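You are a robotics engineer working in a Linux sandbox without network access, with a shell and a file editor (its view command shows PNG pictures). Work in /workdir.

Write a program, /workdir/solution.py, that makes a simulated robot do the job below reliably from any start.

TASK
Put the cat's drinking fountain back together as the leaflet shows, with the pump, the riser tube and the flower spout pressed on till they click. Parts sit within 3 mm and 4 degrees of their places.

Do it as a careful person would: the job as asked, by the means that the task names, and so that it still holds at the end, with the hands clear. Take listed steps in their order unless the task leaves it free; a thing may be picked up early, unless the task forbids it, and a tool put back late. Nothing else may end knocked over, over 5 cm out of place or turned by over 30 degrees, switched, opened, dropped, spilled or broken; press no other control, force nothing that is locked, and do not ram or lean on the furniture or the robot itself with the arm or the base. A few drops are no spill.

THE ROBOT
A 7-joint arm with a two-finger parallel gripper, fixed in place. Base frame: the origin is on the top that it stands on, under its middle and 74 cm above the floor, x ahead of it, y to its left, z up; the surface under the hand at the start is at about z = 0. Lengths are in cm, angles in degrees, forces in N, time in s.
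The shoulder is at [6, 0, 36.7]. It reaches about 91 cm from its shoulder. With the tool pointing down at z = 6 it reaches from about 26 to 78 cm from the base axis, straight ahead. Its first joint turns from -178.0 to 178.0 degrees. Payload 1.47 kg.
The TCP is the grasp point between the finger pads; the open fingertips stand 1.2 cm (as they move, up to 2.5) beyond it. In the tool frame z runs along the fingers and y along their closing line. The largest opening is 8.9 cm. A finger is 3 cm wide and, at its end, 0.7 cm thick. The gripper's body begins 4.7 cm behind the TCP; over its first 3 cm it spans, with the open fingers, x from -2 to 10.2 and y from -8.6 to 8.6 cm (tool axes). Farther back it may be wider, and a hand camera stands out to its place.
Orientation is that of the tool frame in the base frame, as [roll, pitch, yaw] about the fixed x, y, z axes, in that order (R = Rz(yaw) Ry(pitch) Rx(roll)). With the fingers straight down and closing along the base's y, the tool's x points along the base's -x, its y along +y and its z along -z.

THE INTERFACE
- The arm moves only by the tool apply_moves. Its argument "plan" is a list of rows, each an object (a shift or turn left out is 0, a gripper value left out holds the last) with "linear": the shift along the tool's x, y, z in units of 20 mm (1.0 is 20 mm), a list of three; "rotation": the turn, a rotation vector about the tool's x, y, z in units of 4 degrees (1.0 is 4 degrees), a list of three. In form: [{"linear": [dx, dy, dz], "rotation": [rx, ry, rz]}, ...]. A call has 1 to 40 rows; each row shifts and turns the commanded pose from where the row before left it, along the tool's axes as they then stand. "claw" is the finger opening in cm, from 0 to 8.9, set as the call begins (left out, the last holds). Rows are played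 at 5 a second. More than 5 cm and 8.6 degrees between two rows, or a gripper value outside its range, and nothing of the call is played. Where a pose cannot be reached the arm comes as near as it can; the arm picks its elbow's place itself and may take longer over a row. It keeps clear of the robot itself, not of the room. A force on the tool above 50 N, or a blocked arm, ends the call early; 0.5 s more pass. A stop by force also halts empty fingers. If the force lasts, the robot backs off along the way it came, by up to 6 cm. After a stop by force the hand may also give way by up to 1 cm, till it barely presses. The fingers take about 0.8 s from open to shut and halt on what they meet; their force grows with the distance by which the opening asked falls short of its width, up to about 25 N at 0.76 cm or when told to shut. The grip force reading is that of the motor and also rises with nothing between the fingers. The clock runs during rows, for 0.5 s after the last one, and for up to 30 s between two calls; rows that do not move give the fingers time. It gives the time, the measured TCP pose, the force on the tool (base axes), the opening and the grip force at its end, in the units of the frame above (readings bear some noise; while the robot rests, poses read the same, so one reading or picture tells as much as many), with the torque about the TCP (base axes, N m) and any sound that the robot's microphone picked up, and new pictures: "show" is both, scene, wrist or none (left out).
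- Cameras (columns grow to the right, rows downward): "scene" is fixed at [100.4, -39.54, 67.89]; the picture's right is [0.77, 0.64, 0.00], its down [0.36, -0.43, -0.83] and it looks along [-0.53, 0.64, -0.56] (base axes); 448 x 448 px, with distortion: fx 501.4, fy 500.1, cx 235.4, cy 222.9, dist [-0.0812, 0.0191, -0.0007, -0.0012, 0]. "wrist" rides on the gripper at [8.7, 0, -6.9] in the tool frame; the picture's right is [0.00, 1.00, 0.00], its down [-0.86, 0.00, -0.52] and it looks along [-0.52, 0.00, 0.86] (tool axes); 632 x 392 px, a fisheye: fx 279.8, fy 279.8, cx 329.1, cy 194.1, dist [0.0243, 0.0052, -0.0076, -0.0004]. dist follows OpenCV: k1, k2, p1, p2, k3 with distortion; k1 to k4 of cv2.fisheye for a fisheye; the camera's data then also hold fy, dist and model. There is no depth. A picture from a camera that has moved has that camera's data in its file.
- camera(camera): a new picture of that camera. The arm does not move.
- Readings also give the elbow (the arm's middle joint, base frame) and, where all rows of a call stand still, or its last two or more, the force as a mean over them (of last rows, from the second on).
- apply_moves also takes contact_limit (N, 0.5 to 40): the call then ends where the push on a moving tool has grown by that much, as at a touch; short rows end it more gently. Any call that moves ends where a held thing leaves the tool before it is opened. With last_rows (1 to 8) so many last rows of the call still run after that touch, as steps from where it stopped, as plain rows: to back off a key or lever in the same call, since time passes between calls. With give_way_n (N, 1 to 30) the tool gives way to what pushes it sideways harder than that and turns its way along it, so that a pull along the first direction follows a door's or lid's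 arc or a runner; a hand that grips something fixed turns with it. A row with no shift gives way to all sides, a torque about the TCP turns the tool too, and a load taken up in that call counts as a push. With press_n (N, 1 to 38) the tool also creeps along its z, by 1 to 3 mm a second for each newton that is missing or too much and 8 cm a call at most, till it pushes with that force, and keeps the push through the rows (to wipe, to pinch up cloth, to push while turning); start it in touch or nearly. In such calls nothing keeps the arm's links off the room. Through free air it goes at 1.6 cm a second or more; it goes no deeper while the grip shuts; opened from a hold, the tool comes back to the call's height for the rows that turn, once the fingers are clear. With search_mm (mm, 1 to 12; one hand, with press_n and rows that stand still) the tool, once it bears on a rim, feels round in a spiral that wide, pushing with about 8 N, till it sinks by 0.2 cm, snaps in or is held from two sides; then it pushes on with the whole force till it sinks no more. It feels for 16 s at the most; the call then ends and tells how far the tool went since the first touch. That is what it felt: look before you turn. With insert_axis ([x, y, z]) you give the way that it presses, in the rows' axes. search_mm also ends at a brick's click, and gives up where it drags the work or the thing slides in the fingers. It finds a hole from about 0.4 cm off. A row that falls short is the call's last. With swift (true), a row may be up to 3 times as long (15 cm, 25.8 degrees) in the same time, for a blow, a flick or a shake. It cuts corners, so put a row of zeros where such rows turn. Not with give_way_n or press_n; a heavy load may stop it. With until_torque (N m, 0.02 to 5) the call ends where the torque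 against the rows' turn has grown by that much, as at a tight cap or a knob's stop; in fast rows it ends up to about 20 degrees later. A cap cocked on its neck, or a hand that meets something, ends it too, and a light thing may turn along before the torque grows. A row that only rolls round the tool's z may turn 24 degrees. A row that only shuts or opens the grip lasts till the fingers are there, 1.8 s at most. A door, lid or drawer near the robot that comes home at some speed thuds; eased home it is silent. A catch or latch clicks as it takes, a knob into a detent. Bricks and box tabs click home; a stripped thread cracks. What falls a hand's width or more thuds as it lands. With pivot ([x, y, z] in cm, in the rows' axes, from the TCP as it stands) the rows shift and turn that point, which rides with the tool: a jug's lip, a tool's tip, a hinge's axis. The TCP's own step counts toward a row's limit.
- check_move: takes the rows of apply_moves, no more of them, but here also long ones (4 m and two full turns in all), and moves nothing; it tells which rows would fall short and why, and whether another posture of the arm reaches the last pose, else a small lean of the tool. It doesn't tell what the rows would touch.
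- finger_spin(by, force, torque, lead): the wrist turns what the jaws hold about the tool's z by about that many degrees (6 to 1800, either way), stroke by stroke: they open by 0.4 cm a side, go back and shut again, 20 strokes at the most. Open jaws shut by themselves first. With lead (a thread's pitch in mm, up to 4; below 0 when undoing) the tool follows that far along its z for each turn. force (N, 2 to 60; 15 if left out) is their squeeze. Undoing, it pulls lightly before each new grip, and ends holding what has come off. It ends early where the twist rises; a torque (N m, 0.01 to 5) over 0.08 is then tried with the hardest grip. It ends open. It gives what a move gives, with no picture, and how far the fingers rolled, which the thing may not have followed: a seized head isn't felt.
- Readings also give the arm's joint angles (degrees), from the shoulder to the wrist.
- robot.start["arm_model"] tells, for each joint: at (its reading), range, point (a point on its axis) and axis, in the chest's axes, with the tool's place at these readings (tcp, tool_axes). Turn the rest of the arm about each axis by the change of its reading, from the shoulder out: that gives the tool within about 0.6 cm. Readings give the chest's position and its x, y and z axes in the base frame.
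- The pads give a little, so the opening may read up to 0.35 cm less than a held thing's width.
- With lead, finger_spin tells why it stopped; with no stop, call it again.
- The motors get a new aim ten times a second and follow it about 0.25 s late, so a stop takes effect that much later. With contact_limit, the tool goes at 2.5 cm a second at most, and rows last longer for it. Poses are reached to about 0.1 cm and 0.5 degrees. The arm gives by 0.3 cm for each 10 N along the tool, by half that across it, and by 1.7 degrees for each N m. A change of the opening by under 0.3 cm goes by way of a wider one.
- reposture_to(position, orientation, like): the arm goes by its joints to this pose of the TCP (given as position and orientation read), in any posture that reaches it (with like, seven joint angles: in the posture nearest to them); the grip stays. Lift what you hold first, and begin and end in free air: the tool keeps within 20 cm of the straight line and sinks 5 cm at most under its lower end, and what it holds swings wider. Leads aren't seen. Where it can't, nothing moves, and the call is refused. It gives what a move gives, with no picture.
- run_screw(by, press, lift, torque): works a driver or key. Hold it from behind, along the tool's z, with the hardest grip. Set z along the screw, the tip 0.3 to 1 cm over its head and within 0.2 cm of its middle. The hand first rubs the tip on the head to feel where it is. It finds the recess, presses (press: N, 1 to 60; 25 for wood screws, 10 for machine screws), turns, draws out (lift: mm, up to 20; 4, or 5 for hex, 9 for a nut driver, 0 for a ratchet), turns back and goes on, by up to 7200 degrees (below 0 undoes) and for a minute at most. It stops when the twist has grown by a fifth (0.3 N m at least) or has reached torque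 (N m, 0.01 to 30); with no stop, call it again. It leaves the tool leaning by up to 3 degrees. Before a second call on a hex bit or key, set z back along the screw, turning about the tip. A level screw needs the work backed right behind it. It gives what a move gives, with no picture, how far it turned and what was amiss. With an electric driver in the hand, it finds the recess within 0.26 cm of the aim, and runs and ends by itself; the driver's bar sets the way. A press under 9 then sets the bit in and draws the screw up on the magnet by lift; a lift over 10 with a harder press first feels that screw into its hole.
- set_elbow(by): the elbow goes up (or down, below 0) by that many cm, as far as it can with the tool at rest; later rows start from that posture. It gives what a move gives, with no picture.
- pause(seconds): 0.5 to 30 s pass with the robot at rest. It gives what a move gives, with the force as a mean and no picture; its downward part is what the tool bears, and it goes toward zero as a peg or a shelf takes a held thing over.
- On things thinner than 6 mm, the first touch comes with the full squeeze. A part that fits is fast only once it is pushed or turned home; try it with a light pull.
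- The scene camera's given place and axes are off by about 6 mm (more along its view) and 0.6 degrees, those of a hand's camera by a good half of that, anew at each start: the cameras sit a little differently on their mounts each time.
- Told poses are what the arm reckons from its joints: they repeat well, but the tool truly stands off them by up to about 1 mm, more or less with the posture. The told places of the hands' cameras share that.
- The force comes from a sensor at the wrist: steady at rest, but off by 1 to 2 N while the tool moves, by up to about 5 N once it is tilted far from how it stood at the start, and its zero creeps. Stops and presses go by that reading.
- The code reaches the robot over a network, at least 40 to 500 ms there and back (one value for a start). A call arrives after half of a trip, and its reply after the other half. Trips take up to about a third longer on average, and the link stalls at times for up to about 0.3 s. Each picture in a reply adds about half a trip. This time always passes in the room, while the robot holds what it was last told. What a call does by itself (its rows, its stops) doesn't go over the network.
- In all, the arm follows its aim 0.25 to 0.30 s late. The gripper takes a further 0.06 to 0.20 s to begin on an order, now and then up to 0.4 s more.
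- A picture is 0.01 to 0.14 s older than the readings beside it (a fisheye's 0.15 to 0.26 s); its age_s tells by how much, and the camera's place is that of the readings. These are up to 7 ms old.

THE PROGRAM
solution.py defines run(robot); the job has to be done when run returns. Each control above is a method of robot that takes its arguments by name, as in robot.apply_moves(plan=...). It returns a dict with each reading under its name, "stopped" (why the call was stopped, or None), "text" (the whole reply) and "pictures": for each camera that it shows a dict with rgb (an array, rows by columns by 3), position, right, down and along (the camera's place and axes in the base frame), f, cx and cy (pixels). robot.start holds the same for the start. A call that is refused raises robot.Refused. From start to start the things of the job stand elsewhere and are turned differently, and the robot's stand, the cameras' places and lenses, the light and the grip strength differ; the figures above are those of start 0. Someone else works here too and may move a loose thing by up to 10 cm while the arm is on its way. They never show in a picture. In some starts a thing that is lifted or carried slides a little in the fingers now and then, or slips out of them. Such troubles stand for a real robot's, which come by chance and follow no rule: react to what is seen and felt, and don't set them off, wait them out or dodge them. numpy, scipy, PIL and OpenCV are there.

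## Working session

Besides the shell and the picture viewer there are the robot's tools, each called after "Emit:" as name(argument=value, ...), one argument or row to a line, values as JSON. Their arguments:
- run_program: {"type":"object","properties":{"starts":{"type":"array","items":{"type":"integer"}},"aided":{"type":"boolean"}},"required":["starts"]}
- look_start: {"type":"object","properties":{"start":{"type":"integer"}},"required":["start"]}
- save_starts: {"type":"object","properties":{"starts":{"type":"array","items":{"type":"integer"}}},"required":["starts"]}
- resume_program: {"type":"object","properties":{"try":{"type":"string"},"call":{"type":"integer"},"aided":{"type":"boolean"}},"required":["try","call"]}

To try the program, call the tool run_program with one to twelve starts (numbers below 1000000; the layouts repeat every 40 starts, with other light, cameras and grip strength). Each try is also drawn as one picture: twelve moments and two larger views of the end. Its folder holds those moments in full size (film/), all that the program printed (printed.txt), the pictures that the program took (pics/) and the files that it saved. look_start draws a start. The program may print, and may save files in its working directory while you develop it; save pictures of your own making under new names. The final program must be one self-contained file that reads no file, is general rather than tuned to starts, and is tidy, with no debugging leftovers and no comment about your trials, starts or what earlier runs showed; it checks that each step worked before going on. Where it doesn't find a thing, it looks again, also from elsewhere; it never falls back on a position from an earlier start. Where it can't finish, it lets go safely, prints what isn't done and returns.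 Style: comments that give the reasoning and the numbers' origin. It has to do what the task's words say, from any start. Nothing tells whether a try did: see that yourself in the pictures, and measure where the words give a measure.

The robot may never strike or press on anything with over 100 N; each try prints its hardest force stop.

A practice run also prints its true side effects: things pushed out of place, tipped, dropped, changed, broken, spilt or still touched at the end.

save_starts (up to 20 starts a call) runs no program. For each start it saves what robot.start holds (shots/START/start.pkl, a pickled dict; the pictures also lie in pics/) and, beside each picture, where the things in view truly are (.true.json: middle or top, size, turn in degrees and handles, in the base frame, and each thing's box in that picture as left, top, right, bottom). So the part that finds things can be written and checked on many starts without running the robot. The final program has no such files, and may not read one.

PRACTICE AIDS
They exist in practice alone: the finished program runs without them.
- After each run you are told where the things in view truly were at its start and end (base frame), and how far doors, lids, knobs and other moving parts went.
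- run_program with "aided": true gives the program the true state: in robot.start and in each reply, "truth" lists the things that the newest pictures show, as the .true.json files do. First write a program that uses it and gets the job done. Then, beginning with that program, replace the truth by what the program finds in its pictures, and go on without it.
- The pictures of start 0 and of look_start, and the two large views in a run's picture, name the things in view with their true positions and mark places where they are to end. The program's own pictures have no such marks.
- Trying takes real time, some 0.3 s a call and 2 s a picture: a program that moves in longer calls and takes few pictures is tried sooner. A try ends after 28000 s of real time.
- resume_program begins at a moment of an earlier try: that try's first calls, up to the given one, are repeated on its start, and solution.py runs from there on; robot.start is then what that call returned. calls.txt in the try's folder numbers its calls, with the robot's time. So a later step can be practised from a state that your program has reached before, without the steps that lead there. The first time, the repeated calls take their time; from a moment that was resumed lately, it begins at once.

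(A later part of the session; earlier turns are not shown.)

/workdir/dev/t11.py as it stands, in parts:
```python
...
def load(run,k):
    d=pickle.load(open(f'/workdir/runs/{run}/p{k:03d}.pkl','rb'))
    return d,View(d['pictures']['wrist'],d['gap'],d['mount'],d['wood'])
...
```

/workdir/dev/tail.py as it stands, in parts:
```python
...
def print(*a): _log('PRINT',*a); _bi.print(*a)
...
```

```bash
cd /workdir; ./lg 045 78 "PRINT" 1 >/dev/null; grep -n -B12 -A6 "PRINT" runs/045_start78/log.txt | cut -c1-200 | sed 's/ F \[.*gap/ gap/'; ./ev2 045 84; grep -B4 -A2 "PRINT" runs/045_start84/log.txt | cut -c1-260; grep "examined\|fit basin" runs/045_start84/log.txt | tail -7 | cut -c1-140;  python3 - <<'E'
import cv2,numpy as np,pickle
ims=[]
for run,ks in (('045_start82',(6,7,8,9,10,11)),):
    for k in ks:
        ims.append(pickle.load(open(f'/workdir/runs/{run}/p{k:03d}.pkl','rb'))['pictures']['wrist']['rgb'])
im=pickle.load(open('/workdir/runs/039_start39/p111.pkl','rb'))['pictures']['wrist']['rgb']
cv2.imwrite('/tmp/m.png',np.vstack([np.hstack(ims[:2]),np.hstack(ims[2:4])])[...,::-1])
E
ls view pics | head -30
```

```text
149-    fit tube 1 sup 0.85 at [55.03 19.43  3.75] moved [-0.02 -0.04  0.15] [-0.11 -0.05  0.  ] 
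150-    fit basin+tube 1 sup 0.87 at [55.06 19.43  0.  ] moved [ 0.02 -0.04  0.  ] [ 0.  0. -0.] 
151-> click_home
152-  #103 apply 4  t 153.6 [55.06, 19.47, 17.95] gap 2.48 J [-15, -6]
153-  #104 apply 1 {'claw': 0.0} t 154.8 [55.06, 19.47, 17.95] gap 0.0 J [-15, -6]
154-  #105 apply 11 {'contact_limit': 4.00617066952089} t 157.6 [55.03, 19.43, 13.66] gap 0.0 J [-13, -7]
155-  #106 apply 11 {'contact_limit': 4} t 159.6 [55.11, 19.43, 13.06] gap 0.0 J [-13, -7] heard: snap stopped in row 7: the force on the tool changed by as muc
156-  #107 apply 6  t 161.4 [55.03, 19.4, 17.97] gap 0.0 J [-14, -6]
157-> take carrier
158-> choose_grasp carrier
159-    grasp spin -29 lean 0 roll 0.00 r 41.1 rest 0 3.0 0.4 True
160-  #109 apply 1 {'claw': 5.0} t 163.9 [55.03, 19.4, 17.96] gap 4.99 J [-14, -6]
161:PRINT the arm finds no way
162-> back_off
163-  #110 apply 6  t 166.1 [55.02, 19.41, 23.97] gap 4.99 J [-14, -4]
164-> unwind
165-  #111 apply 7  t 168.1 [55.03, 19.45, 37.03] gap 4.99 J [-14, -2]
166-  #112 repos 0  t 169.2 [55.02, 19.43, 36.96] gap 4.99 J [-3, 0]
167-> take carrier
U g(s-64 l0 r44 ->IN) g(s71 l0 r42 ->IN) g(s23 l0 r48 ->IN) g(s113 l20 r58 ->0) g(s37 l0 r52 ->IN) g(s3 l0 r30 ->IN) g(s13 l0 r31 ->IN) [the part slipped out of the fingers] F ex(True) g(s13 l0 r32 ->IN) g(s-6 l0 r47 ->IN)
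  #185 pic 52 wrist
    fit lid 1 sup 0.99 at [ 23.57 -26.7    0.  ] moved [-0.02 -0.03  0.  ] [ 0.  0. -0.] 
  #186 apply 1 {'claw': 0.0} t 344.5 [23.59, -26.66, 4.22] F [0.0, 0.1, 2.5] T [0.12, -0.2, 0.0] gap 2.66 J [5, 5]
  #187 apply 5  t 346.7 [23.6, -26.71, 7.31] F [0.2, -0.4, -0.1] T [0.06, 0.04, 0.0] gap 0.0 J [14, -1] stopped in row 5: the held thing left the tool; the commanded pose is now the measured one
PRINT the part slipped out of the fingers
> back_off
  #188 apply 1 {'claw': 2.0} t 348.1 [23.59, -26.71, 7.3] F [0.2, -0.3, -0.2] T [0.04, 0.04, -0.01] gap 2.02 J [14, -1]
    fit basin+tube 1 sup 0.98 at [32.9  -1.59  0.  ] moved [-0.    0.01  0.  ] [ 0.  0. -0.] 
    fit basin+tube 1 sup 1.00 at [32.92 -1.62  0.  ] moved [ 0.02 -0.03  0.  ] [0. 0. 0.] 
    fit basin+tube 1 sup 1.00 at [32.93 -1.6   0.  ] moved [ 0.03 -0.01  0.  ] [ 0.  0. -0.] 
    examined True 
    fit basin+tube 1 sup 1.00 at [32.93 -1.65  0.  ] moved [-0.   -0.05  0.  ] [0. 0. 0.] 
    fit basin+lid 1 sup 0.88 at [32.96 -1.62  0.  ] moved [ 0.03 -0.02  0.  ] [ 0.  0. -0.] 
    fit basin+lid 1 sup 0.83 at [32.97 -1.59  0.  ] moved [0.01 0.03 0.  ] [ 0.  0. -0.] 
pics:

view:
a.png
b.png
l1.png
l2.png
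scenes0.png
scenes12.png
scenes24.png
scenes36.png
wrists0.png
wrists12.png
wrists24.png
wrists36.png
```

```bash
cd /workdir; grep -n "fit basin" runs/045_start84/log.txt | cut -c1-120 | head -12; ./lg 045 84 "> put_in" 22 2; python3 - <<'E'
import cv2,numpy as np
a=cv2.imread('/workdir/view/l1.png'); b=cv2.imread('/workdir/view/l2.png'); print(a.shape,b.shape)
E
```

```text
16:    fit basin 4 sup 0.99 at [33.21 -1.76  0.  ] moved [ 0.02 -0.14  0.  ] [0. 0. 0.] 
25:    fit basin 8 sup 0.97 at [33.21 -1.71  0.  ] moved [-0.01  0.04  0.  ] [0. 0. 0.] 
27:    fit basin 8 sup 0.98 at [33.21 -1.71  0.  ] moved [0.01 0.   0.  ] [ 0.    0.   -0.07] 
66:    fit basin 1 sup 1.00 at [33.19 -1.69  0.  ] moved [-0.01  0.02  0.  ] [0.   0.   0.01] 
78:    fit basin 1 sup 0.94 at [33.23 -1.7   0.  ] moved [ 0.03 -0.01  0.  ] [0.   0.   0.13] 
107:    fit basin 1 sup 0.91 at [33.18 -1.69  0.  ] moved [-0.05  0.    0.  ] [0.   0.   0.14] 
120:    fit basin 1 sup 0.79 at [32.9  -1.56  0.  ] moved [-0.28  0.13  0.  ] [0.   0.   0.36] 
143:    fit basin 1 sup 0.77 at [32.9 -1.6  0. ] moved [-0.   -0.03  0.  ] [0.   0.   0.12] 
155:    fit basin+tube 1 sup 0.88 at [32.9  -1.61  0.  ] moved [ 0.   -0.01  0.  ] [0. 0. 0.] 
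210:    fit basin+tube 1 sup 1.00 at [32.91 -1.63  0.  ] moved [ 0.   -0.03  0.  ] [0. 0. 0.] 
228:    fit basin+tube 1 sup 0.98 at [32.9  -1.59  0.  ] moved [-0.    0.01  0.  ] [ 0.  0. -0.] 
250:    fit basin+tube 1 sup 1.00 at [32.92 -1.62  0.  ] moved [ 0.02 -0.03  0.  ] [0. 0. 0.] 
> put_in
 #71 apply 18 t 124.9 [33.67, 2.3, 13.54] F [0.2, -0.1, -0.4] T [0.01, 0.03, 0.01] gap 3.38
 #72 set_e 0 {'by': 30} t 126.0 [33.69, 2.3, 13.54] F [0.0, -0.3, -0.3] T [0.04, 0.01, 0.01] gap 3.38 out of reach, approached as far as the arm can: row 1
 hold foam [1.0, 0.24, 0.34, 0.3] moved [0. 0. 0.03] [0. -0. 0.]  p21
 fit basin 1 sup 0.91 at [33.18 -1.69 0.] moved [-0.05 0. 0.] [0. 0. 0.14] 
 #74 apply 12 {'cl': 4.006544984367704} t 129.7 [33.71, 2.27, 8.61] F [0.0, -0.4, -0.1] T [0.06, -0.01, 0.01] gap 3.38
 hold foam [0.95, 0.2, 0.3, 0.34] moved [-0. 0. -0.1] [0. 0. 0.]  p22
> lower_in
 #76 apply 6 t 132.3 [33.75, 2.3, 7.57] F [0.2, 0.1, -0.2] T [0.0, 0.04, 0.01] gap 3.38
 #77 apply 28 {'cl': 4} t 137.0 [33.7, 2.25, 4.96] F [0.1, -0.9, -0.5] T [0.05, 0.05, 0.02] gap 3.38 STOP20
 #78 apply 3 {'press_n': 8, 'search_mm': 3} t 149.3 [33.27, 2.26, 4.41] F [1.0, -0.3, -0.1] T [0.02, 0.04, -0.01] gap 3.38 the tool went since the first touch: [-0.48, 0.01, 0.03] stopped in row 3: it sank and bears agai
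> release
 #79 apply 1 {'claw': 4.28} t 151.1 [33.28, 2.26, 4.4] F [0.2, -0.3, -0.2] T [0.05, 0.04, 0.0] gap 4.28
 #80 apply 11 t 154.2 [33.05, 2.31, 17.05] F [-0.2, -0.2, -0.2] T [0.03, -0.03, 0.0] gap 4.28
 fit foam 1 sup 0.27 at [33.63 1.6 0.58] moved [0.01 0.01 -0.02] [-0.02 0.09 0.43]  p23
 fit basin 1 sup 0.79 at [32.9 -1.56 0.] moved [-0.28 0.13 0.] [0. 0. 0.36] 
> take tube
> choose_grasp tube
 grasp spin 23 lean 0 roll 0.00 r 48.4 rest 0 1.56 0.4 True
 #83 apply 1 {'claw': 3.56} t 157.2 [33.05, 2.31, 17.04] F [-0.1, -0.2, -0.3] T [0.02, -0.01, -0.01] gap 3.6
 #85 apply 20 t 162.4 [44.22, -29.64, 14.98] F [0.1, -0.5, -0.4] T [0.06, 0.01, -0.01] gap 3.6
 fit tube 1 sup 0.95 at [44.27 -29.68 0.] moved [0.05 -0.02 0.] [0. 0. 0.03]  p24
(1408, 1760, 3) (1408, 1760, 3)
```

View /workdir/view/l1.png

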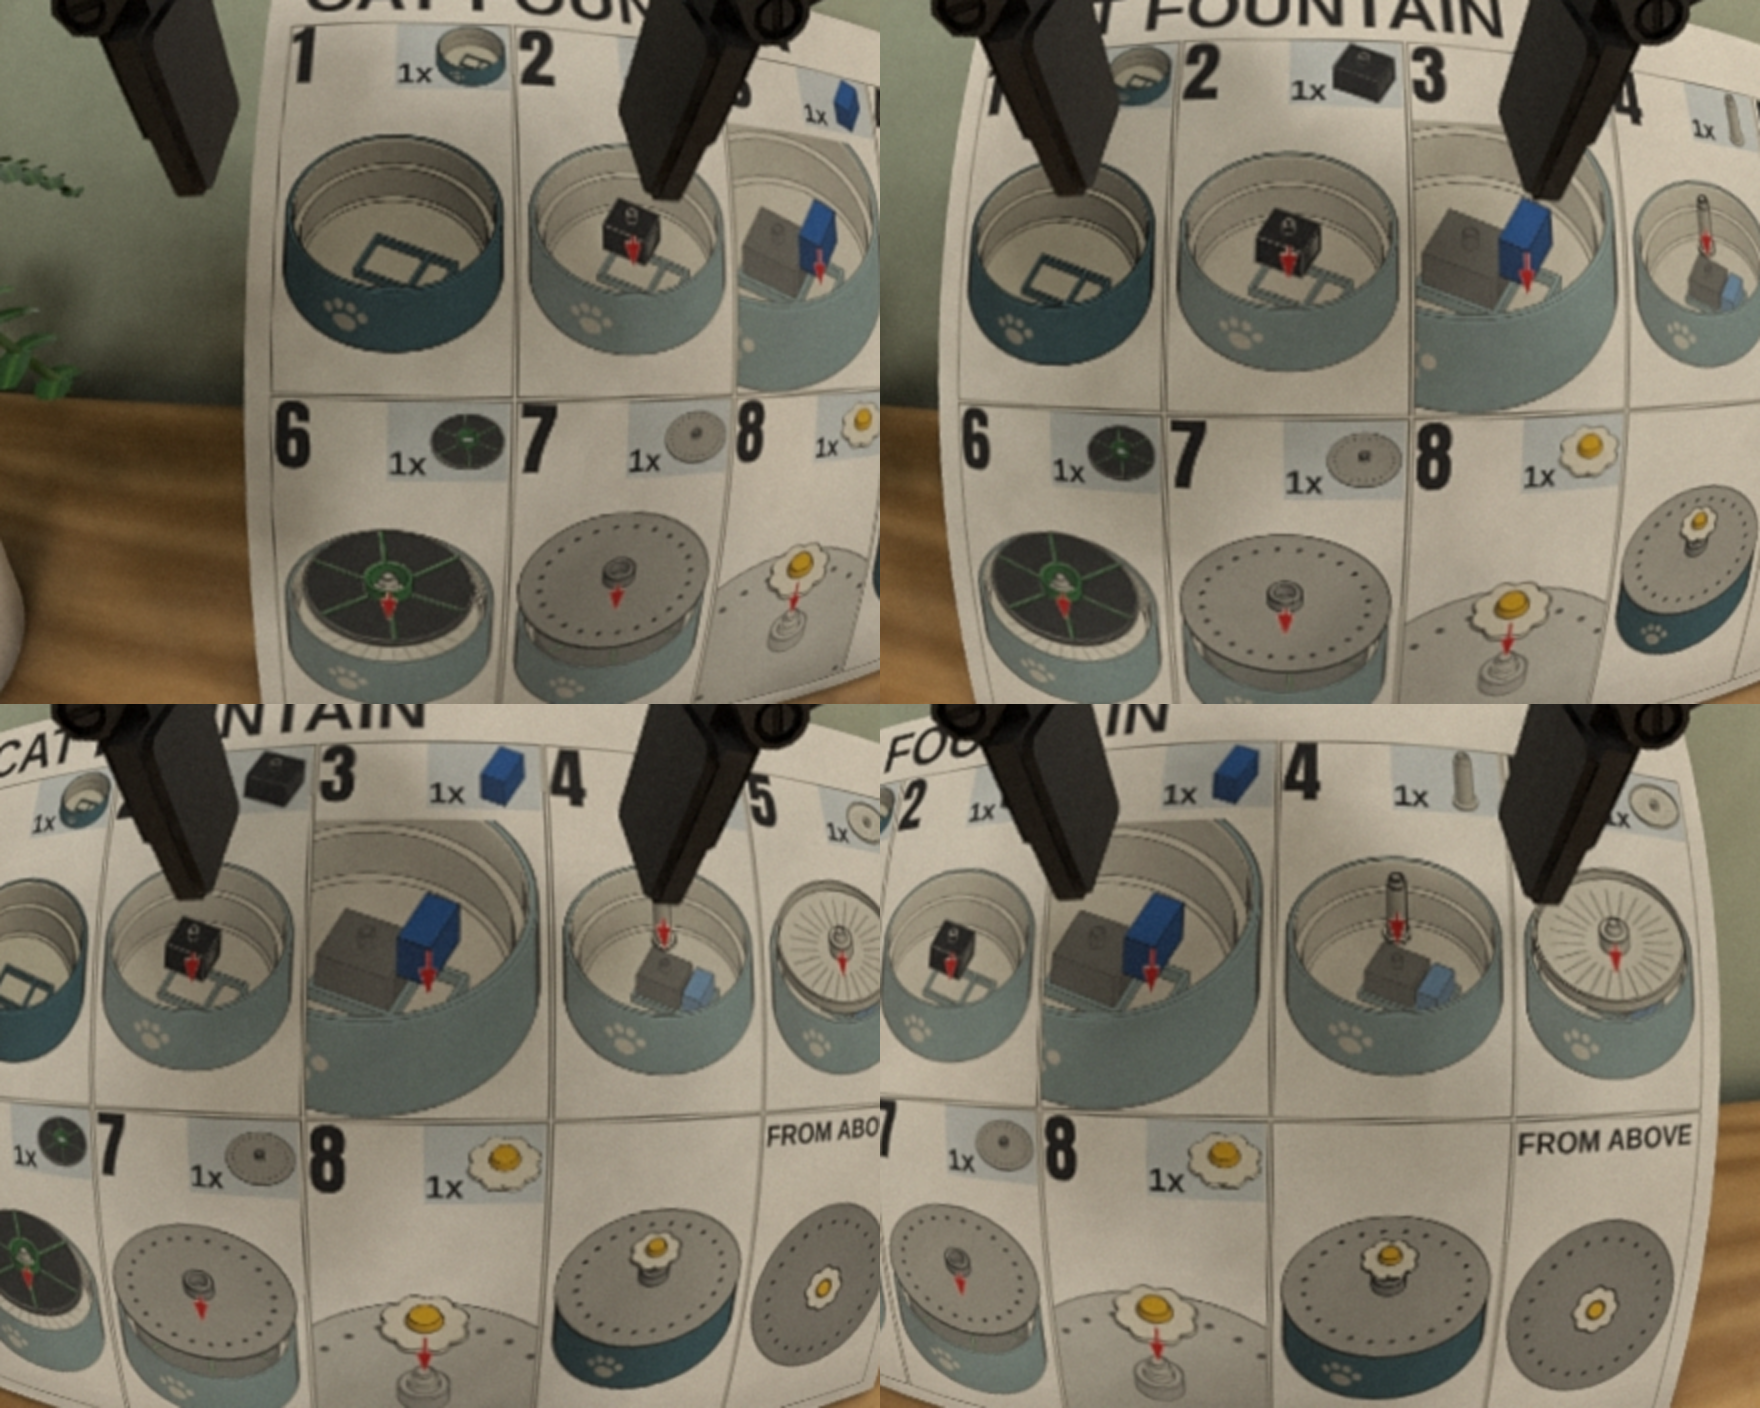

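```bash
cd /workdir; ls; cat build.sh; wc -l src/*.py dev/tail.py solution.py; ls runs | tail -5
```

```text
build.sh
dev
ev
ev2
lg
log.txt
pics
runs
shots
solution.py
src
start0
tab.py
tab.txt
tab2.py
view
#!/bin/sh
cd /workdir; cat src/*.py > solution.py; [ "$1" = final ] || cat dev/tail.py >> solution.py; python3 -m py_compile solution.py && wc -l solution.py; rm -rf __pycache__
    91 src/1_head.py
   207 src/2_view.py
   205 src/3_edges.py
   185 src/4_arm.py
   331 src/5_table.py
   557 src/6_job.py
    80 dev/tail.py
  1656 solution.py
  3312 total
045_start85
045_start86
045_start87
045_start88
045_start89
```

```bash
cd /workdir; cat src/1_head.py src/4_arm.py
```

```text
"""Puts the cat's drinking fountain together in the leaflet's order.

The leaflet shows: the pump into the large cell on the basin's floor, the foam into the small
cell beside it, the riser tube onto the pump's outlet, then carrier, carbon filter and lid over
the tube, and last the flower onto the tube's top.

Things are found by their colours and then placed exactly by fitting their edges in the hand
camera's pictures. Lengths are in cm, angles in degrees, forces in N, all in the base frame.
Sizes of the parts and of the hand were measured in close pictures and by touch.
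"""
from collections import Counter
from contextlib import suppress
from copy import copy
from dataclasses import dataclass, field
from functools import cache
from itertools import chain, groupby, islice, product
from typing import NamedTuple

import cv2
import numpy as np
from scipy.ndimage import binary_opening, distance_transform_edt, gaussian_filter1d
from scipy.spatial.transform import Rotation

UP = np.array([0.0, 0.0, 1.0])


# ---------------------------------------------------------------- geometry

def turn(rotvec):
    return Rotation.from_rotvec(rotvec, degrees=True).as_matrix()


def turn_of(matrix):
    return Rotation.from_matrix(matrix).as_rotvec(degrees=True)


def wrap(angle, period=360.0):
    return (angle + period / 2) % period - period / 2


def heading(angle):
    return np.array([np.cos(np.radians(angle)), np.sin(np.radians(angle)), 0.0])


def bearing(vector):
    return np.degrees(np.arctan2(vector[1], vector[0]))


def at_height(point, z):
    return np.array([point[0], point[1], z], float)


def apart(a, b):
    """Distance on the table's plane."""
    return float(np.hypot(a[0] - b[0], a[1] - b[1]))


def ramp(x, zero, one):
    return np.clip((x - zero) / (one - zero), 0, 1)


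@dataclass
class Pose:
    """A frame. A part's frame lies in the middle of its underside, with z up."""
    p: np.ndarray
    R: np.ndarray = field(default_factory=lambda: np.eye(3))

    def __matmul__(self, other):
        return Pose(self.p + self.R @ other.p, self.R @ other.R)

    def inverse(self):
        return Pose(-self.R.T @ self.p, self.R.T)

    def of(self, points):
        return self.p + np.asarray(points, float) @ self.R.T

    def shifted(self, by):
        return Pose(self.p + by, self.R)

    @property
    def yaw(self):
        return bearing(self.R[:, 0])

    @property
    def tilt(self):
        return np.degrees(np.arccos(np.clip(self.R[2, 2], -1, 1)))


def upright(point, yaw=0.0, z=0.0):
    return Pose(at_height(point, z), turn(yaw * UP))



# ---------------------------------------------------------------- the arm

SHOULDER = np.array([6.0, 0.0, 36.7])
UPPER_ARM, FOREARM = 29.77, 35.12        # from the arm model
WRIST_BACK, WRIST_ASIDE = 24.68, 7.6     # the wrist's middle, from the TCP
MOST_SPIN = 140                          # the last joint ends at 175; the rest is left for the elbow's swing


def azimuth(point):
    return bearing(point - SHOULDER)


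def tool_axes(yaw, pitch=0.0):
    """Fingers down with the camera toward the yaw, then swung toward it about the closing line."""
    return turn(yaw * UP) @ np.diag([1.0, -1.0, -1.0]) @ turn([0, pitch, 0])


def tool_yaw(tool):
    return bearing(tool.R[:, 1]) + 90


def spin_of(tool):
    """The tool's yaw against the arm's direction, which the last joint has to make."""
    return wrap(tool_yaw(tool) - azimuth(tool.p))


def backed(tool, distance):
    return tool.shifted(-distance * tool.R[:, 2])


def wrist_of(tool):
    """The wrist's middle as seen from the shoulder, with the elbow up."""
    along, out = tool.R[:, 2], heading(azimuth(tool.p))
    aside = out - along * (out @ along)
    return tool.p - WRIST_BACK * along - WRIST_ASIDE * aside / np.linalg.norm(aside) - SHOULDER


def in_reach(tool):
    """A first guess, which check_move has to confirm. A low wrist needs more room from the robot's stand."""
    wrist = wrist_of(tool)
    return (np.linalg.norm(wrist) < UPPER_ARM + FOREARM - 0.4 and abs(spin_of(tool)) <= MOST_SPIN
            and np.linalg.norm(wrist) > 14.5 and (wrist[2] > -18 or np.hypot(*wrist[:2]) > 22))


def route(start, end, height, dip=0.0):
    """Poses up to a height, round the arm's base and down. A dip cuts the arc toward the base."""
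    def polar(tool):
        return np.array([azimuth(tool.p), apart(tool.p, SHOULDER), spin_of(tool)])

    first, last = polar(start), polar(end)
    leans = [turn(-tool_yaw(tool) * UP) @ tool.R for tool in (start, end)]
    swing = turn_of(leans[0].T @ leans[1])
    size = max(apart(start.p, end.p) / 2.5, abs(last[0] + last[2] - first[0] - first[2]) / 7.5,
               np.linalg.norm(swing) / 5, 1)
    poses = []
    for t in np.linspace(0, 1, int(np.ceil(size)) + 1):
        angle, radius, spin = first + t * (last - first)
        radius = max(radius - dip * np.sin(np.pi * t), min(first[1], last[1], 28))
        poses.append(Pose(at_height(SHOULDER + radius * heading(angle), height),
                          turn((angle + spin) * UP) @ leans[0] @ turn(t * swing)))
    return poses + [end]


def between(start, poses, step, angle=8.0):
    """The poses with enough between them that no step is longer than asked."""
    filled = []
    for end in poses:
        shift, swing = end.p - start.p, turn_of(start.R.T @ end.R)
        count = int(np.ceil(max(np.linalg.norm(shift) / step, np.linalg.norm(swing) / angle) - 1e-6))
        filled += [Pose(start.p + shift * k / count, start.R @ turn(swing * k / count)) for k in range(1, count + 1)]
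        start = end
    return filled


def rows_of(start, poses):
    steps = [a.inverse() @ b for a, b in zip([start] + poses, poses)]
    return [{"linear": (step.p / 2).tolist(), "rotation": (turn_of(step.R) / 4).tolist()} for step in steps]


class Retry(Exception):
    """A step did not work out and has to be done anew."""


class Arm:
    """Rows add to the commanded pose, which the robot does not tell; 'aim' keeps track of it."""

    def __init__(self, robot):
        self.robot = robot
        self.clicks = 0    # snaps heard, less the pops of something coming loose again
        self.held_gap = 0  # the opening at which the fingers took hold of something
        self._read(robot.start)
        self.aim = self.pose

    def _listen(self, reply):
        heard = " ".join(row for row in reply["text"].split("\n") if row.startswith("heard"))
        self.clicks += heard.count("snap") - heard.count("pop")
        return reply

    def _read(self, reply):
        angles = Rotation.from_euler("xyz", reply["orientation"], degrees=True)
        self.pose = Pose(np.array(reply["position"], float), angles.as_matrix())
        self.gap, self.joints = reply["finger_gap"], reply["joint angles"]
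        self.force = np.array(reply["contact_force"], float)
        self.stopped = self._listen(reply)["stopped"]

    def _came_to(self, goal):
        """The tool stands off its command by chance, up to 0.1 cm, so the command most likely
        lies between the goal and the tool. A larger miss means that the command has changed."""
        shift, swing = goal.p - self.pose.p, turn_of(self.pose.R.T @ goal.R)
        miss = max(np.linalg.norm(shift), np.linalg.norm(swing) / 4)
        share = 0.5 if miss < 0.25 and not self.stopped else 0.0
        self.aim = Pose(self.pose.p + share * shift, self.pose.R @ turn(share * swing))
        if self.gap < self.held_gap - 0.6:
            self.held_gap = 0
            raise Retry("the part slipped out of the fingers")
        return miss < 0.7 and not self.stopped

    def follow(self, poses, step=3.0, **options):
        """Goes through the poses; tells whether it came to the last one."""
        # The arm lags by 0.3 s and a picture by 0.25 s, so each move ends with two still rows.
        rows = rows_of(self.aim, between(self.aim, poses, step) + 2 * poses[-1:])
        for first in range(0, len(rows), 40):
            self._read(self.robot.apply_moves(plan=rows[first:first + 40], **options))
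            if self.stopped:
                break
        return self._came_to(poses[-1])

    def move(self, pose, step=3.0, **options):
        return self.follow([pose], step, **options)

    def creep(self, *poses):
        """A slow move that ends at a touch. The force reads up to 2 N wrong in motion, and up to
        5 N more as the tool tilts."""
        tilting = max(np.linalg.norm(pose.R[:, 2] - self.aim.R[:, 2]) for pose in poses)
        return self.follow(list(poses), 0.5, contact_limit=float(4 + 5 * min(tilting, 1)))

    def press(self, pose, force=4):
        """At 0.75 cm a second, the arm's lag adds only some 5 N to the force before it stops."""
        return self.move(pose, 0.15, contact_limit=force)

    def feel_in(self):
        """The robot's own spiral search, for a part that sticks on a slope instead of sliding down it."""
        self._read(self.robot.apply_moves(plan=[{}] * 3, press_n=8, search_mm=3))
        if self.force[2] > 4:   # it may end still pressing, and the arm has then given by 0.24 cm
            self._read(self.robot.apply_moves(plan=[{"linear": [0, 0, -0.12]}]))
        self._came_to(self.pose)

    def can(self, poses):
        poses = poses[::-(len(poses) // 40 + 1)][::-1]
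        return not poses or "would fall short" not in self.robot.check_move(plan=rows_of(self.aim, poses))["text"]

    def grip(self, opening, holds=True):
        self._read(self.robot.apply_moves(plan=[{}], claw=round(float(opening), 2)))
        self.held_gap = self.gap if holds and not opening else 0

    def raise_elbow(self):
        """Turns let the elbow swing aside, which uses up the last joint's range."""
        if abs(self.joints[2]) > 40:
            self._read(self.robot.set_elbow(by=30))
            self._came_to(self.aim)

    def reposture(self, tool):
        """Goes to a pose with the fingers down, in the posture that has the elbow straight up."""
        wrist = wrist_of(tool)
        span = np.linalg.norm(wrist)

        def angle(a, b, opposite):
            return np.degrees(np.arccos(np.clip((a * a + b * b - opposite ** 2) / (2 * a * b), -1, 1)))

        # At zero, the upper arm leans 10.2 degrees forward and the forearm 12.7 back.
        shoulder = np.degrees(np.arccos(wrist[2] / span)) - angle(UPPER_ARM, span, FOREARM) - 10.2
        elbow = 202.9 - angle(UPPER_ARM, FOREARM, span)
        like = [azimuth(tool.p), shoulder, 0, elbow, 0, 180 - shoulder - elbow, -spin_of(tool)]
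        angles = Rotation.from_matrix(tool.R).as_euler("xyz", degrees=True)
        try:
            self._read(self.robot.reposture_to(position=tool.p.tolist(), orientation=angles.tolist(),
                                               like=[float(joint) for joint in like]))
        except self.robot.Refused:
            return False
        return self._came_to(tool)

    def picture(self, camera="wrist"):
        return self._listen(self.robot.camera(camera=camera))["pictures"][camera]
```

```bash
cd /workdir; cat src/5_table.py
```

```text
# ---------------------------------------------------------------- the parts, and how to hold them

class Part(NamedTuple):
    rings: tuple           # its body, as rings round its axis: inner and outer radius, low and high end
    width: float = 0.0     # between the fingers
    tip: float = 0.0       # how high on it the fingertips stand, clear of any disc below
    seat: tuple = ()       # its place in the basin's frame
    entry: float = 0.0     # how far above its seat it first meets what guides it
    clicks: bool = False
    depth: float = 0.0     # for a box, its size along the fingers' width

    @property
    def radius(self):
        return max(outer for _, outer, _, _ in self.rings)

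    @property
    def height(self):
        return max(high for _, _, _, high in self.rings)

    @property
    def middle(self):
        return self.height / 2 * UP

    @property
    def disc(self):
        return self.radius > 5


# In the leaflet's order.
PARTS = {
    "pump": Part(((0, 2.6, 0, 2.95), (0, 0.45, 2.95, 3.9)), 3.4, 1.3, (0, 0, 0.6), 0.8, clicks=True, depth=4.0),
    "foam": Part(((0, 1.9, 0, 2.8),), 3.4, 1.4, (3.31, 0, 0.6), 3.0, depth=1.8),
    "tube": Part(((0, 1.05, 0, 0.3), (0, 0.8, 0.3, 6.2), (0, 0.57, 6.2, 7)), 1.56, 3.5, (0, 0, 3.6), 0.9, clicks=True),
    "carrier": Part(((0, 7.8, 0, 0.4), (7.4, 7.8, 0, 1.5), (0, 1.5, 0, 2.0)), 3.0, 0.65, (0, 0, 4.2), 6.4),
    "filter": Part(((0, 7.0, 0, 1.0), (0, 1.95, 0, 2.3)), 3.9, 1.25, (0, 0, 4.5), 6.1),
    "lid": Part(((0, 8.6, 0, 1.4), (0, 1.4, 0, 2.7)), 2.75, 1.75, (0, 0, 6.7), 3.9),
    "flower": Part(((0, 0.95, 0, 2.7), (0, 2.3, 1.45, 1.75)), 4.5, 0.5, (0, 0, 9.8), 0.8, clicks=True),
}
SHAPES = {"basin": Part(((0, 8.5, 0, 0.6), (7.4, 8.5, 0, 7.2))), **PARTS}
OPEN_BY = 2.0      # how much wider than a part the fingers come down
LOOK_FROM = 9.0    # from how far back the hand first looks at a part that it is to take
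BITE = 1.0         # how far the fingertips reach past the point that they grip


def box_points(x, y, z, step=2.0):
    """Points on the faces of a box with these ranges."""
    ticks = [np.linspace(low, high, int(np.ceil((high - low) / step)) + 1) for low, high in (x, y, z)]
    points = np.array(list(product(*ticks)))
    return points[((points == points.min(0)) | (points == points.max(0))).any(1)]


# Behind the fingers: the palm, the camera on its bracket, a box on the other side, and the wrist.
HAND = np.vstack([box_points((-2.5, 2.5), (-5.5, 5.5), (-9, -4.7)), box_points((2.5, 11.2), (-4, 4), (-10, -4.7)),
                  box_points((-5.4, -2.5), (-4, 4), (-12, -7), 3)]
                 + [ring(4.8, z, count=12)[0] for z in range(-26, -9, 3)])
# The wrist's housing stands out to one side, wherever the elbow's swing takes it. Only a leaning
# hand brings it down to the parts.
WRIST = np.vstack([ring(radius, z - WRIST_BACK, count=24)[0] for radius in (9, 13) for z in (-4, 0, 4)])


@cache
def finger_points(gap):
    return np.vstack([(block + np.roll(block, shift, 0)) / 2 for block in finger_blocks(gap) for shift in (0, 1, 4)])


def hand_points(gap):
    return np.vstack([HAND, finger_points(gap)])


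def above_table(tool):
    return tool.of(np.vstack([HAND, WRIST]))[:, 2].min()


@cache
def part_points(name):
    part = SHAPES[name]
    points = [ring(radius, z, count=int(3 * radius) + 8)[0]
              for _, outer, low, high in part.rings[bool(part.depth):]
              for radius in np.arange(outer, 0, -2) for z in np.linspace(low, high, int(high - low) + 2)]
    if part.depth:
        points.append(box_points((-part.depth / 2, part.depth / 2), (-part.width / 2, part.width / 2),
                                 part.rings[0][2:], 1))
    return np.vstack(points)


def resting(name, axes):
    """A part with these axes, with its middle over the origin and its lowest point on the table."""
    return Pose(-at_height(axes @ PARTS[name].middle, (part_points(name) @ axes[2]).min()), axes)


def stands(pose):
    """Whether a part is known to stand upright on the table."""
    return pose.tilt < 0.01 and abs(pose.p[2]) < 0.01


# The ways other than upright in which a part rests on a flat top, as turns about its x and y.
RESTS = {"pump": ((90, 0), (0, 90), (144, 0), (0, 148)), "foam": ((90, 0), (0, 90)), "tube": ((0, 93),),
         "flower": ((0, 45), (0, 90), (0, 158), (0, 180))}


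def locate_fallen(views, name, middle, behind):
    """The fit of a part whose middle is near a point, however it is turned. One that rests on the
    table has only three freedoms and is the surer find, so that is tried first."""
    part, (period, step) = PARTS[name], PERIODS[name]
    pixels_per_cm = np.mean([view.focal[0] / np.linalg.norm(view.camera.p - middle) for view in views])
    wide = [max(round(pixels_per_cm * part.radius ** 0.3 * size), 3) for size in (1.2, 0.8, 0.5, 0.3)]

    def best_from(guesses, freedom):
        def settle(pose, windows):
            return fit(views, name, pose, freedom, windows, Pose(pose.of(part.middle)), behind)

        def best(fits):
            return sorted(fits, key=lambda found: -found.support)

        spins = [0] if part.depth else np.arange(0, period, step)
        fits = best(settle(guess, wide) for guess in guesses)[:6]
        fits = best(settle(found.pose @ upright((0, 0), spin), NARROW) for found in fits for spin in spins)
        return settle(fits[0].pose, NARROW)

    yaws = range(0, 360, 45 if part.disc else 24)
    rests = [resting(name, turn([*tilt, 0])) for tilt in ((0, 0), *RESTS.get(name, ()))]
    found = best_from([upright(middle, yaw) @ rest for rest in rests for yaw in yaws], (1, 1, 0, 0, 0, 15))
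    if found.support < SURE_FIT or behind == "grey":
        tilts = product((20, 40) if part.disc else (30, 60, 90, 120, 150, 180), (0, 90) if part.depth else (0,))
        turns = [turn(yaw * UP) @ turn(tilt * heading(side)) for tilt, side in [(0, 0), *tilts] for yaw in yaws]
        free = best_from([Pose(middle - R @ part.middle, R) for R in turns], (1, 1, 1, 15, 15, 15))
        if free.support > found.support + 0.08 and free.pose.of(part_points(name))[:, 2].min() > -0.4:
            found = free
    if name == "foam" and found.pose.tilt > 100:   # it has no top or bottom
        return found._replace(pose=found.pose @ Pose(2 * part.middle, turn([180, 0, 0])))
    return found


class Grasp(NamedTuple):
    tool: Pose             # in the part's frame
    width: float
    slack: float           # by how much the fingers may shut farther than the width
    direct: bool           # whether the part can go into the basin when held like this
    stood: bool = True     # whether the part stood upright on the table
    rest: Pose = None      # how it is set down if it cannot go in

    @property
    def detour(self):
        """A measure of the work that is left before the part can go in."""
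        return 0 if self.direct else 8 + self.rest.tilt / 3


def square_grasps(name, pose):
    """Grasps with the part's axis between the pads. A leaning hand reaches farther out and in and
    can stand up a part that lies, but it cannot go into the basin."""
    part = PARTS[name]
    for yaw, pitch in product(range(0, 360, 90 if part.depth else 15), range(-180, 180, 10)):
        across = bool(part.depth and yaw % 180)
        width, direct = part.depth if across else part.width, stands(pose) and not across and pitch == 0
        tip = 0.9 if part.depth and not direct else part.tip
        axes = tool_axes(yaw, pitch)
        tool = Pose((tip + BITE) * UP - (fingertip(width) - BITE) * axes[:, 2], axes)
        if part.disc:
            tool = tool.shifted((tip - tool.of(finger_points(width))[:, 2].min()) * UP)
        yield Grasp(tool, width, 0.4, direct)


def rough_grasps(name, pose):
    """Grasps round a small part's middle however it lies, only good for getting it out of a corner."""
    part = PARTS[name]
    for yaw, pitch, ahead in product(range(0, 360, 15), (0, -20, 20), (0, -1, 1)):
        axes = pose.R.T @ tool_axes(yaw, pitch)
        points = (part_points(name) - part.middle) @ axes
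        sides = points[np.abs(points[:, 0] - ahead) < 1.7, 1]
        width = round(np.ptp(sides), 1)
        if width + OPEN_BY <= 8.9:
            place = [ahead, sides.min() + width / 2, BITE - fingertip(width)]
            yield Grasp(Pose(part.middle + axes @ place, axes), width, width - 1, False)


def landing(name, grasp, pose):
    """How a part that lay in this pose is set down: as upright as the hand's room above the table allows."""
    closing = grasp.tool.R[:, 1]
    if abs(closing[2]) < 0.01:
        # The hand swings by about 90 degrees at most, so a part may have to go onto its side first.
        halfway = (45, 80, 86) if name == "flower" else (80, 86)
        for tilt in [0] + [side * tilt for tilt in halfway if tilt < pose.tilt - 30 for side in (1, -1)]:
            rest = resting(name, turn(tilt * closing))
            tool = rest @ grasp.tool
            if above_table(tool) > 0.7 and tool.of(finger_points(grasp.width))[:, 2].min() > 0.05:
                return rest
    return resting(name, pose.R)


# ---------------------------------------------------------------- room for the hand

# The plate of the robot's own stand, which overhangs the table: its lowest and highest corner.
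STAND = np.array([[-13.5, -12.3, 7.0], [14.2, 21.7, 10.2]])


def distance_outside(beyond):
    """The signed distance to a shape, from how far a point lies beyond it along each axis."""
    return np.linalg.norm(np.maximum(beyond, 0), axis=-1) + np.minimum(beyond.max(-1), 0)


def off_box(points, low, high):
    return distance_outside(np.maximum(low - points, points - high))


def off_ring(points, inner, outer, low, high):
    radius = np.hypot(points[:, 0], points[:, 1])
    return distance_outside(np.column_stack([np.maximum(radius - outer, inner - radius if inner else -99),
                                             np.maximum(points[:, 2] - high, low - points[:, 2])]))


class Table:
    """Where the things stand and where bare wood was seen. Whatever is neither (the leaflet,
    a plant, the wall) is taken to be tall."""
    REACH = 110

    def __init__(self):
        self.things, self.plant = {}, None
        self.xy = np.moveaxis(np.indices((2 * self.REACH + 1,) * 2), 0, -1) - self.REACH
        self.bare = ((self.xy >= STAND[0, :2]) & (self.xy <= STAND[1, :2])).all(-1)
        self.room = np.zeros(self.bare.shape)

    def note(self, views):
        chart = Chart(views, (0, 0), self.REACH, 1.0)
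        self.bare |= chart.layer("wood", 0)[0] > 0.5
        if self.plant is None:
            self.plant = next(iter(chart.candidates(LOOKS["plant"])), None)
        for name, pose in self.things.items():
            self.bare |= np.linalg.norm(self.xy - pose.p[:2], axis=-1) < SHAPES[name].radius + 1
        # Thin strips are shadows and ground hidden behind the parts.
        tall = binary_opening(~self.bare, np.ones((5, 5)), border_value=1)
        self.room = distance_transform_edt(~tall) - distance_transform_edt(tall)

    def block(self, point):
        """Something unseen stands here."""
        self.room = np.minimum(self.room, np.linalg.norm(self.xy - point[:2], axis=-1) - 3)

    def room_at(self, points):
        cells = np.clip(np.round(points[..., :2]).astype(int) + self.REACH, 0, 2 * self.REACH)
        return self.room[cells[..., 0], cells[..., 1]]

    def clearance(self, poses, body, but=None):
        """The least distance from a body in these poses to anything but the table's top."""
        points = np.vstack([pose.of(body) for pose in poses])
        # The leaflet leans back by 0.5 cm for each cm of height, and the plant ends at 34 cm.
        gaps = [np.maximum(self.room_at(points) + 0.35 * points[:, 2], points[:, 2] - 34), off_box(points, *STAND)]
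        if self.plant is not None:
            # Its crown overhangs the wood by far: 15 cm in radius, and its place is unsure by 1.5.
            gaps.append(off_ring(points - self.plant, 0, 16.5, 19, 34))
        points = np.vstack([points] + [pose.of(WRIST) for pose in poses if pose.tilt < 160])
        for name, pose in self.things.items():
            if name != but:
                own = pose.inverse().of(points)
                gaps += [off_ring(own, *shape) for shape in SHAPES[name].rings]
        return float(min(gap.min() for gap in gaps))

    def ways(self, start, end, body):
        """Routes on which the body keeps 2 cm from everything, or as much as at its ends, the lowest
        first. After them come those that pass closer."""
        wanted = min(2.0, self.clearance([start, end], body)) - 0.2
        chord = (1 - np.cos(np.radians(azimuth(end.p) - azimuth(start.p)) / 2)) * apart(end.p, SHOULDER)
        heights = [max(start.p[2], end.p[2]) + more for more in (0, 3, 6, 10, 15, 22)]
        if start.p[2] < end.p[2]:
            heights.insert(1, start.p[2])   # the way out from under something
        close = []
        for height, dip in product(heights, (chord, 0, chord + 12) if chord > 1 else (chord, 12)):
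            poses = between(start, route(start, end, height, dip), 3)
            gap = self.clearance([start] + poses, body)
            if gap >= wanted:
                yield poses
            elif gap > min(wanted, 0) - 0.3:
                close.append((gap, poses))
        yield from (poses for _, poses in sorted(close, key=lambda entry: -round(entry[0], 1)))

    def viewpoints(self, point, distance):
        """Up to four poses of the hand in which its camera sees a point from very different sides."""
        options, chosen = [], []
        for pitch, spin in product((0, 30, 60), range(-135, 136, 45)):
            axes = tool_axes(azimuth(point) + spin, pitch)
            sight = axes @ CAMERA_MOUNT.R[:, 2]
            tool = Pose(point - distance * sight - axes @ CAMERA_MOUNT.p, axes)
            if in_reach(tool) and self.clearance([tool], hand_points(8.9)) > 2:
                options.append((sight, tool))
        while options and len(chosen) < 4:
            # A leaning hand only pays where the upright one gives no new side.
            sight, tool = max(options, key=lambda option: option[1].tilt / 200 + min(
                [np.linalg.norm(option[0] - other) for other, _ in chosen], default=0))
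            chosen.append((sight, tool))
            options = [option for option in options if option[0] @ sight < 0.95]
        return [tool for _, tool in chosen]

    def grasps(self, name, pose, kind=square_grasps):
        """The grasps of a kind that the hand has room for, the best first."""
        found = []
        for grasp in kind(name, pose):
            tool, fingers = pose @ grasp.tool, finger_points(grasp.width + OPEN_BY)
            if abs(tool.R[2, 1]) > 0.45 or tool.tilt < 115 or not all(map(in_reach, (tool, backed(tool, LOOK_FROM)))):
                continue
            # The fingers stay above the table, and above whatever else a fallen part lies on.
            lowest = tool.of(finger_points(grasp.width))[:, 2].min()
            lift = max(0.25 - lowest, 0)
            while not stands(pose) and lift < 1.5 and self.clearance([tool.shifted(lift * UP)], fingers, name) < 0.3:
                lift += 0.2
            if lowest + lift > tool.of((fingertip(grasp.width) - BITE) * UP)[2] - 0.3:
                continue
            tool = tool.shifted(lift * UP)
            grasp = grasp._replace(tool=pose.inverse() @ tool)
            approach = [backed(tool, back) for back in (0, 2, 4, 6, LOOK_FROM)]
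            gap = min(self.clearance(approach, np.vstack([HAND, fingers]), name), above_table(tool) - 0.5)
            if gap >= 0.3:
                crowding = 3 * max(2.5 - gap, 0) + 0.5 * max(5 - self.room_at(approach[-1].of(HAND)).min(), 0)
                awkward = (180 - tool.tilt) / 10 + 10 * abs(tool.R[2, 1]) + abs(spin_of(tool)) / 100
                grasp = grasp._replace(stood=stands(pose), rest=landing(name, grasp, pose))
                found.append((crowding + awkward + grasp.detour, grasp))
        return [grasp for _, grasp in sorted(found, key=lambda entry: entry[0])]

    def free_spots(self, name, near):
        """Places with room all round for the part and the fingers. Best are those that are near, roomy
        enough for a part that tips over, and in the middle of the arm's reach."""
        spots = np.array([at_height(SHOULDER + radius * heading(angle), 0)
                          for radius in range(25, 66, 3) for angle in np.arange(-120, 120, 170 / radius)])
        room = np.minimum(self.room_at(spots) - 2, off_box(spots[:, :2], *STAND[:, :2]))
        for other, pose in self.things.items():
            room = np.minimum(room, np.linalg.norm((spots - pose.p)[:, :2], axis=1) - SHAPES[other].radius)
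        if self.plant is not None:
            room = np.minimum(room, np.linalg.norm((spots - self.plant)[:, :2], axis=1) - 14)
        cramped = np.maximum(max(PARTS[name].radius + 2, 8) - room, 0)
        awkward = np.maximum(np.abs(np.linalg.norm((spots - SHOULDER)[:, :2], axis=1) - 43) - 10, 0)
        order = np.argsort(np.linalg.norm((spots - near)[:, :2], axis=1) + 10 * cramped + 2.5 * awkward)
        return [spots[k] for k in order if room[k] > PARTS[name].radius + 0.7]
```

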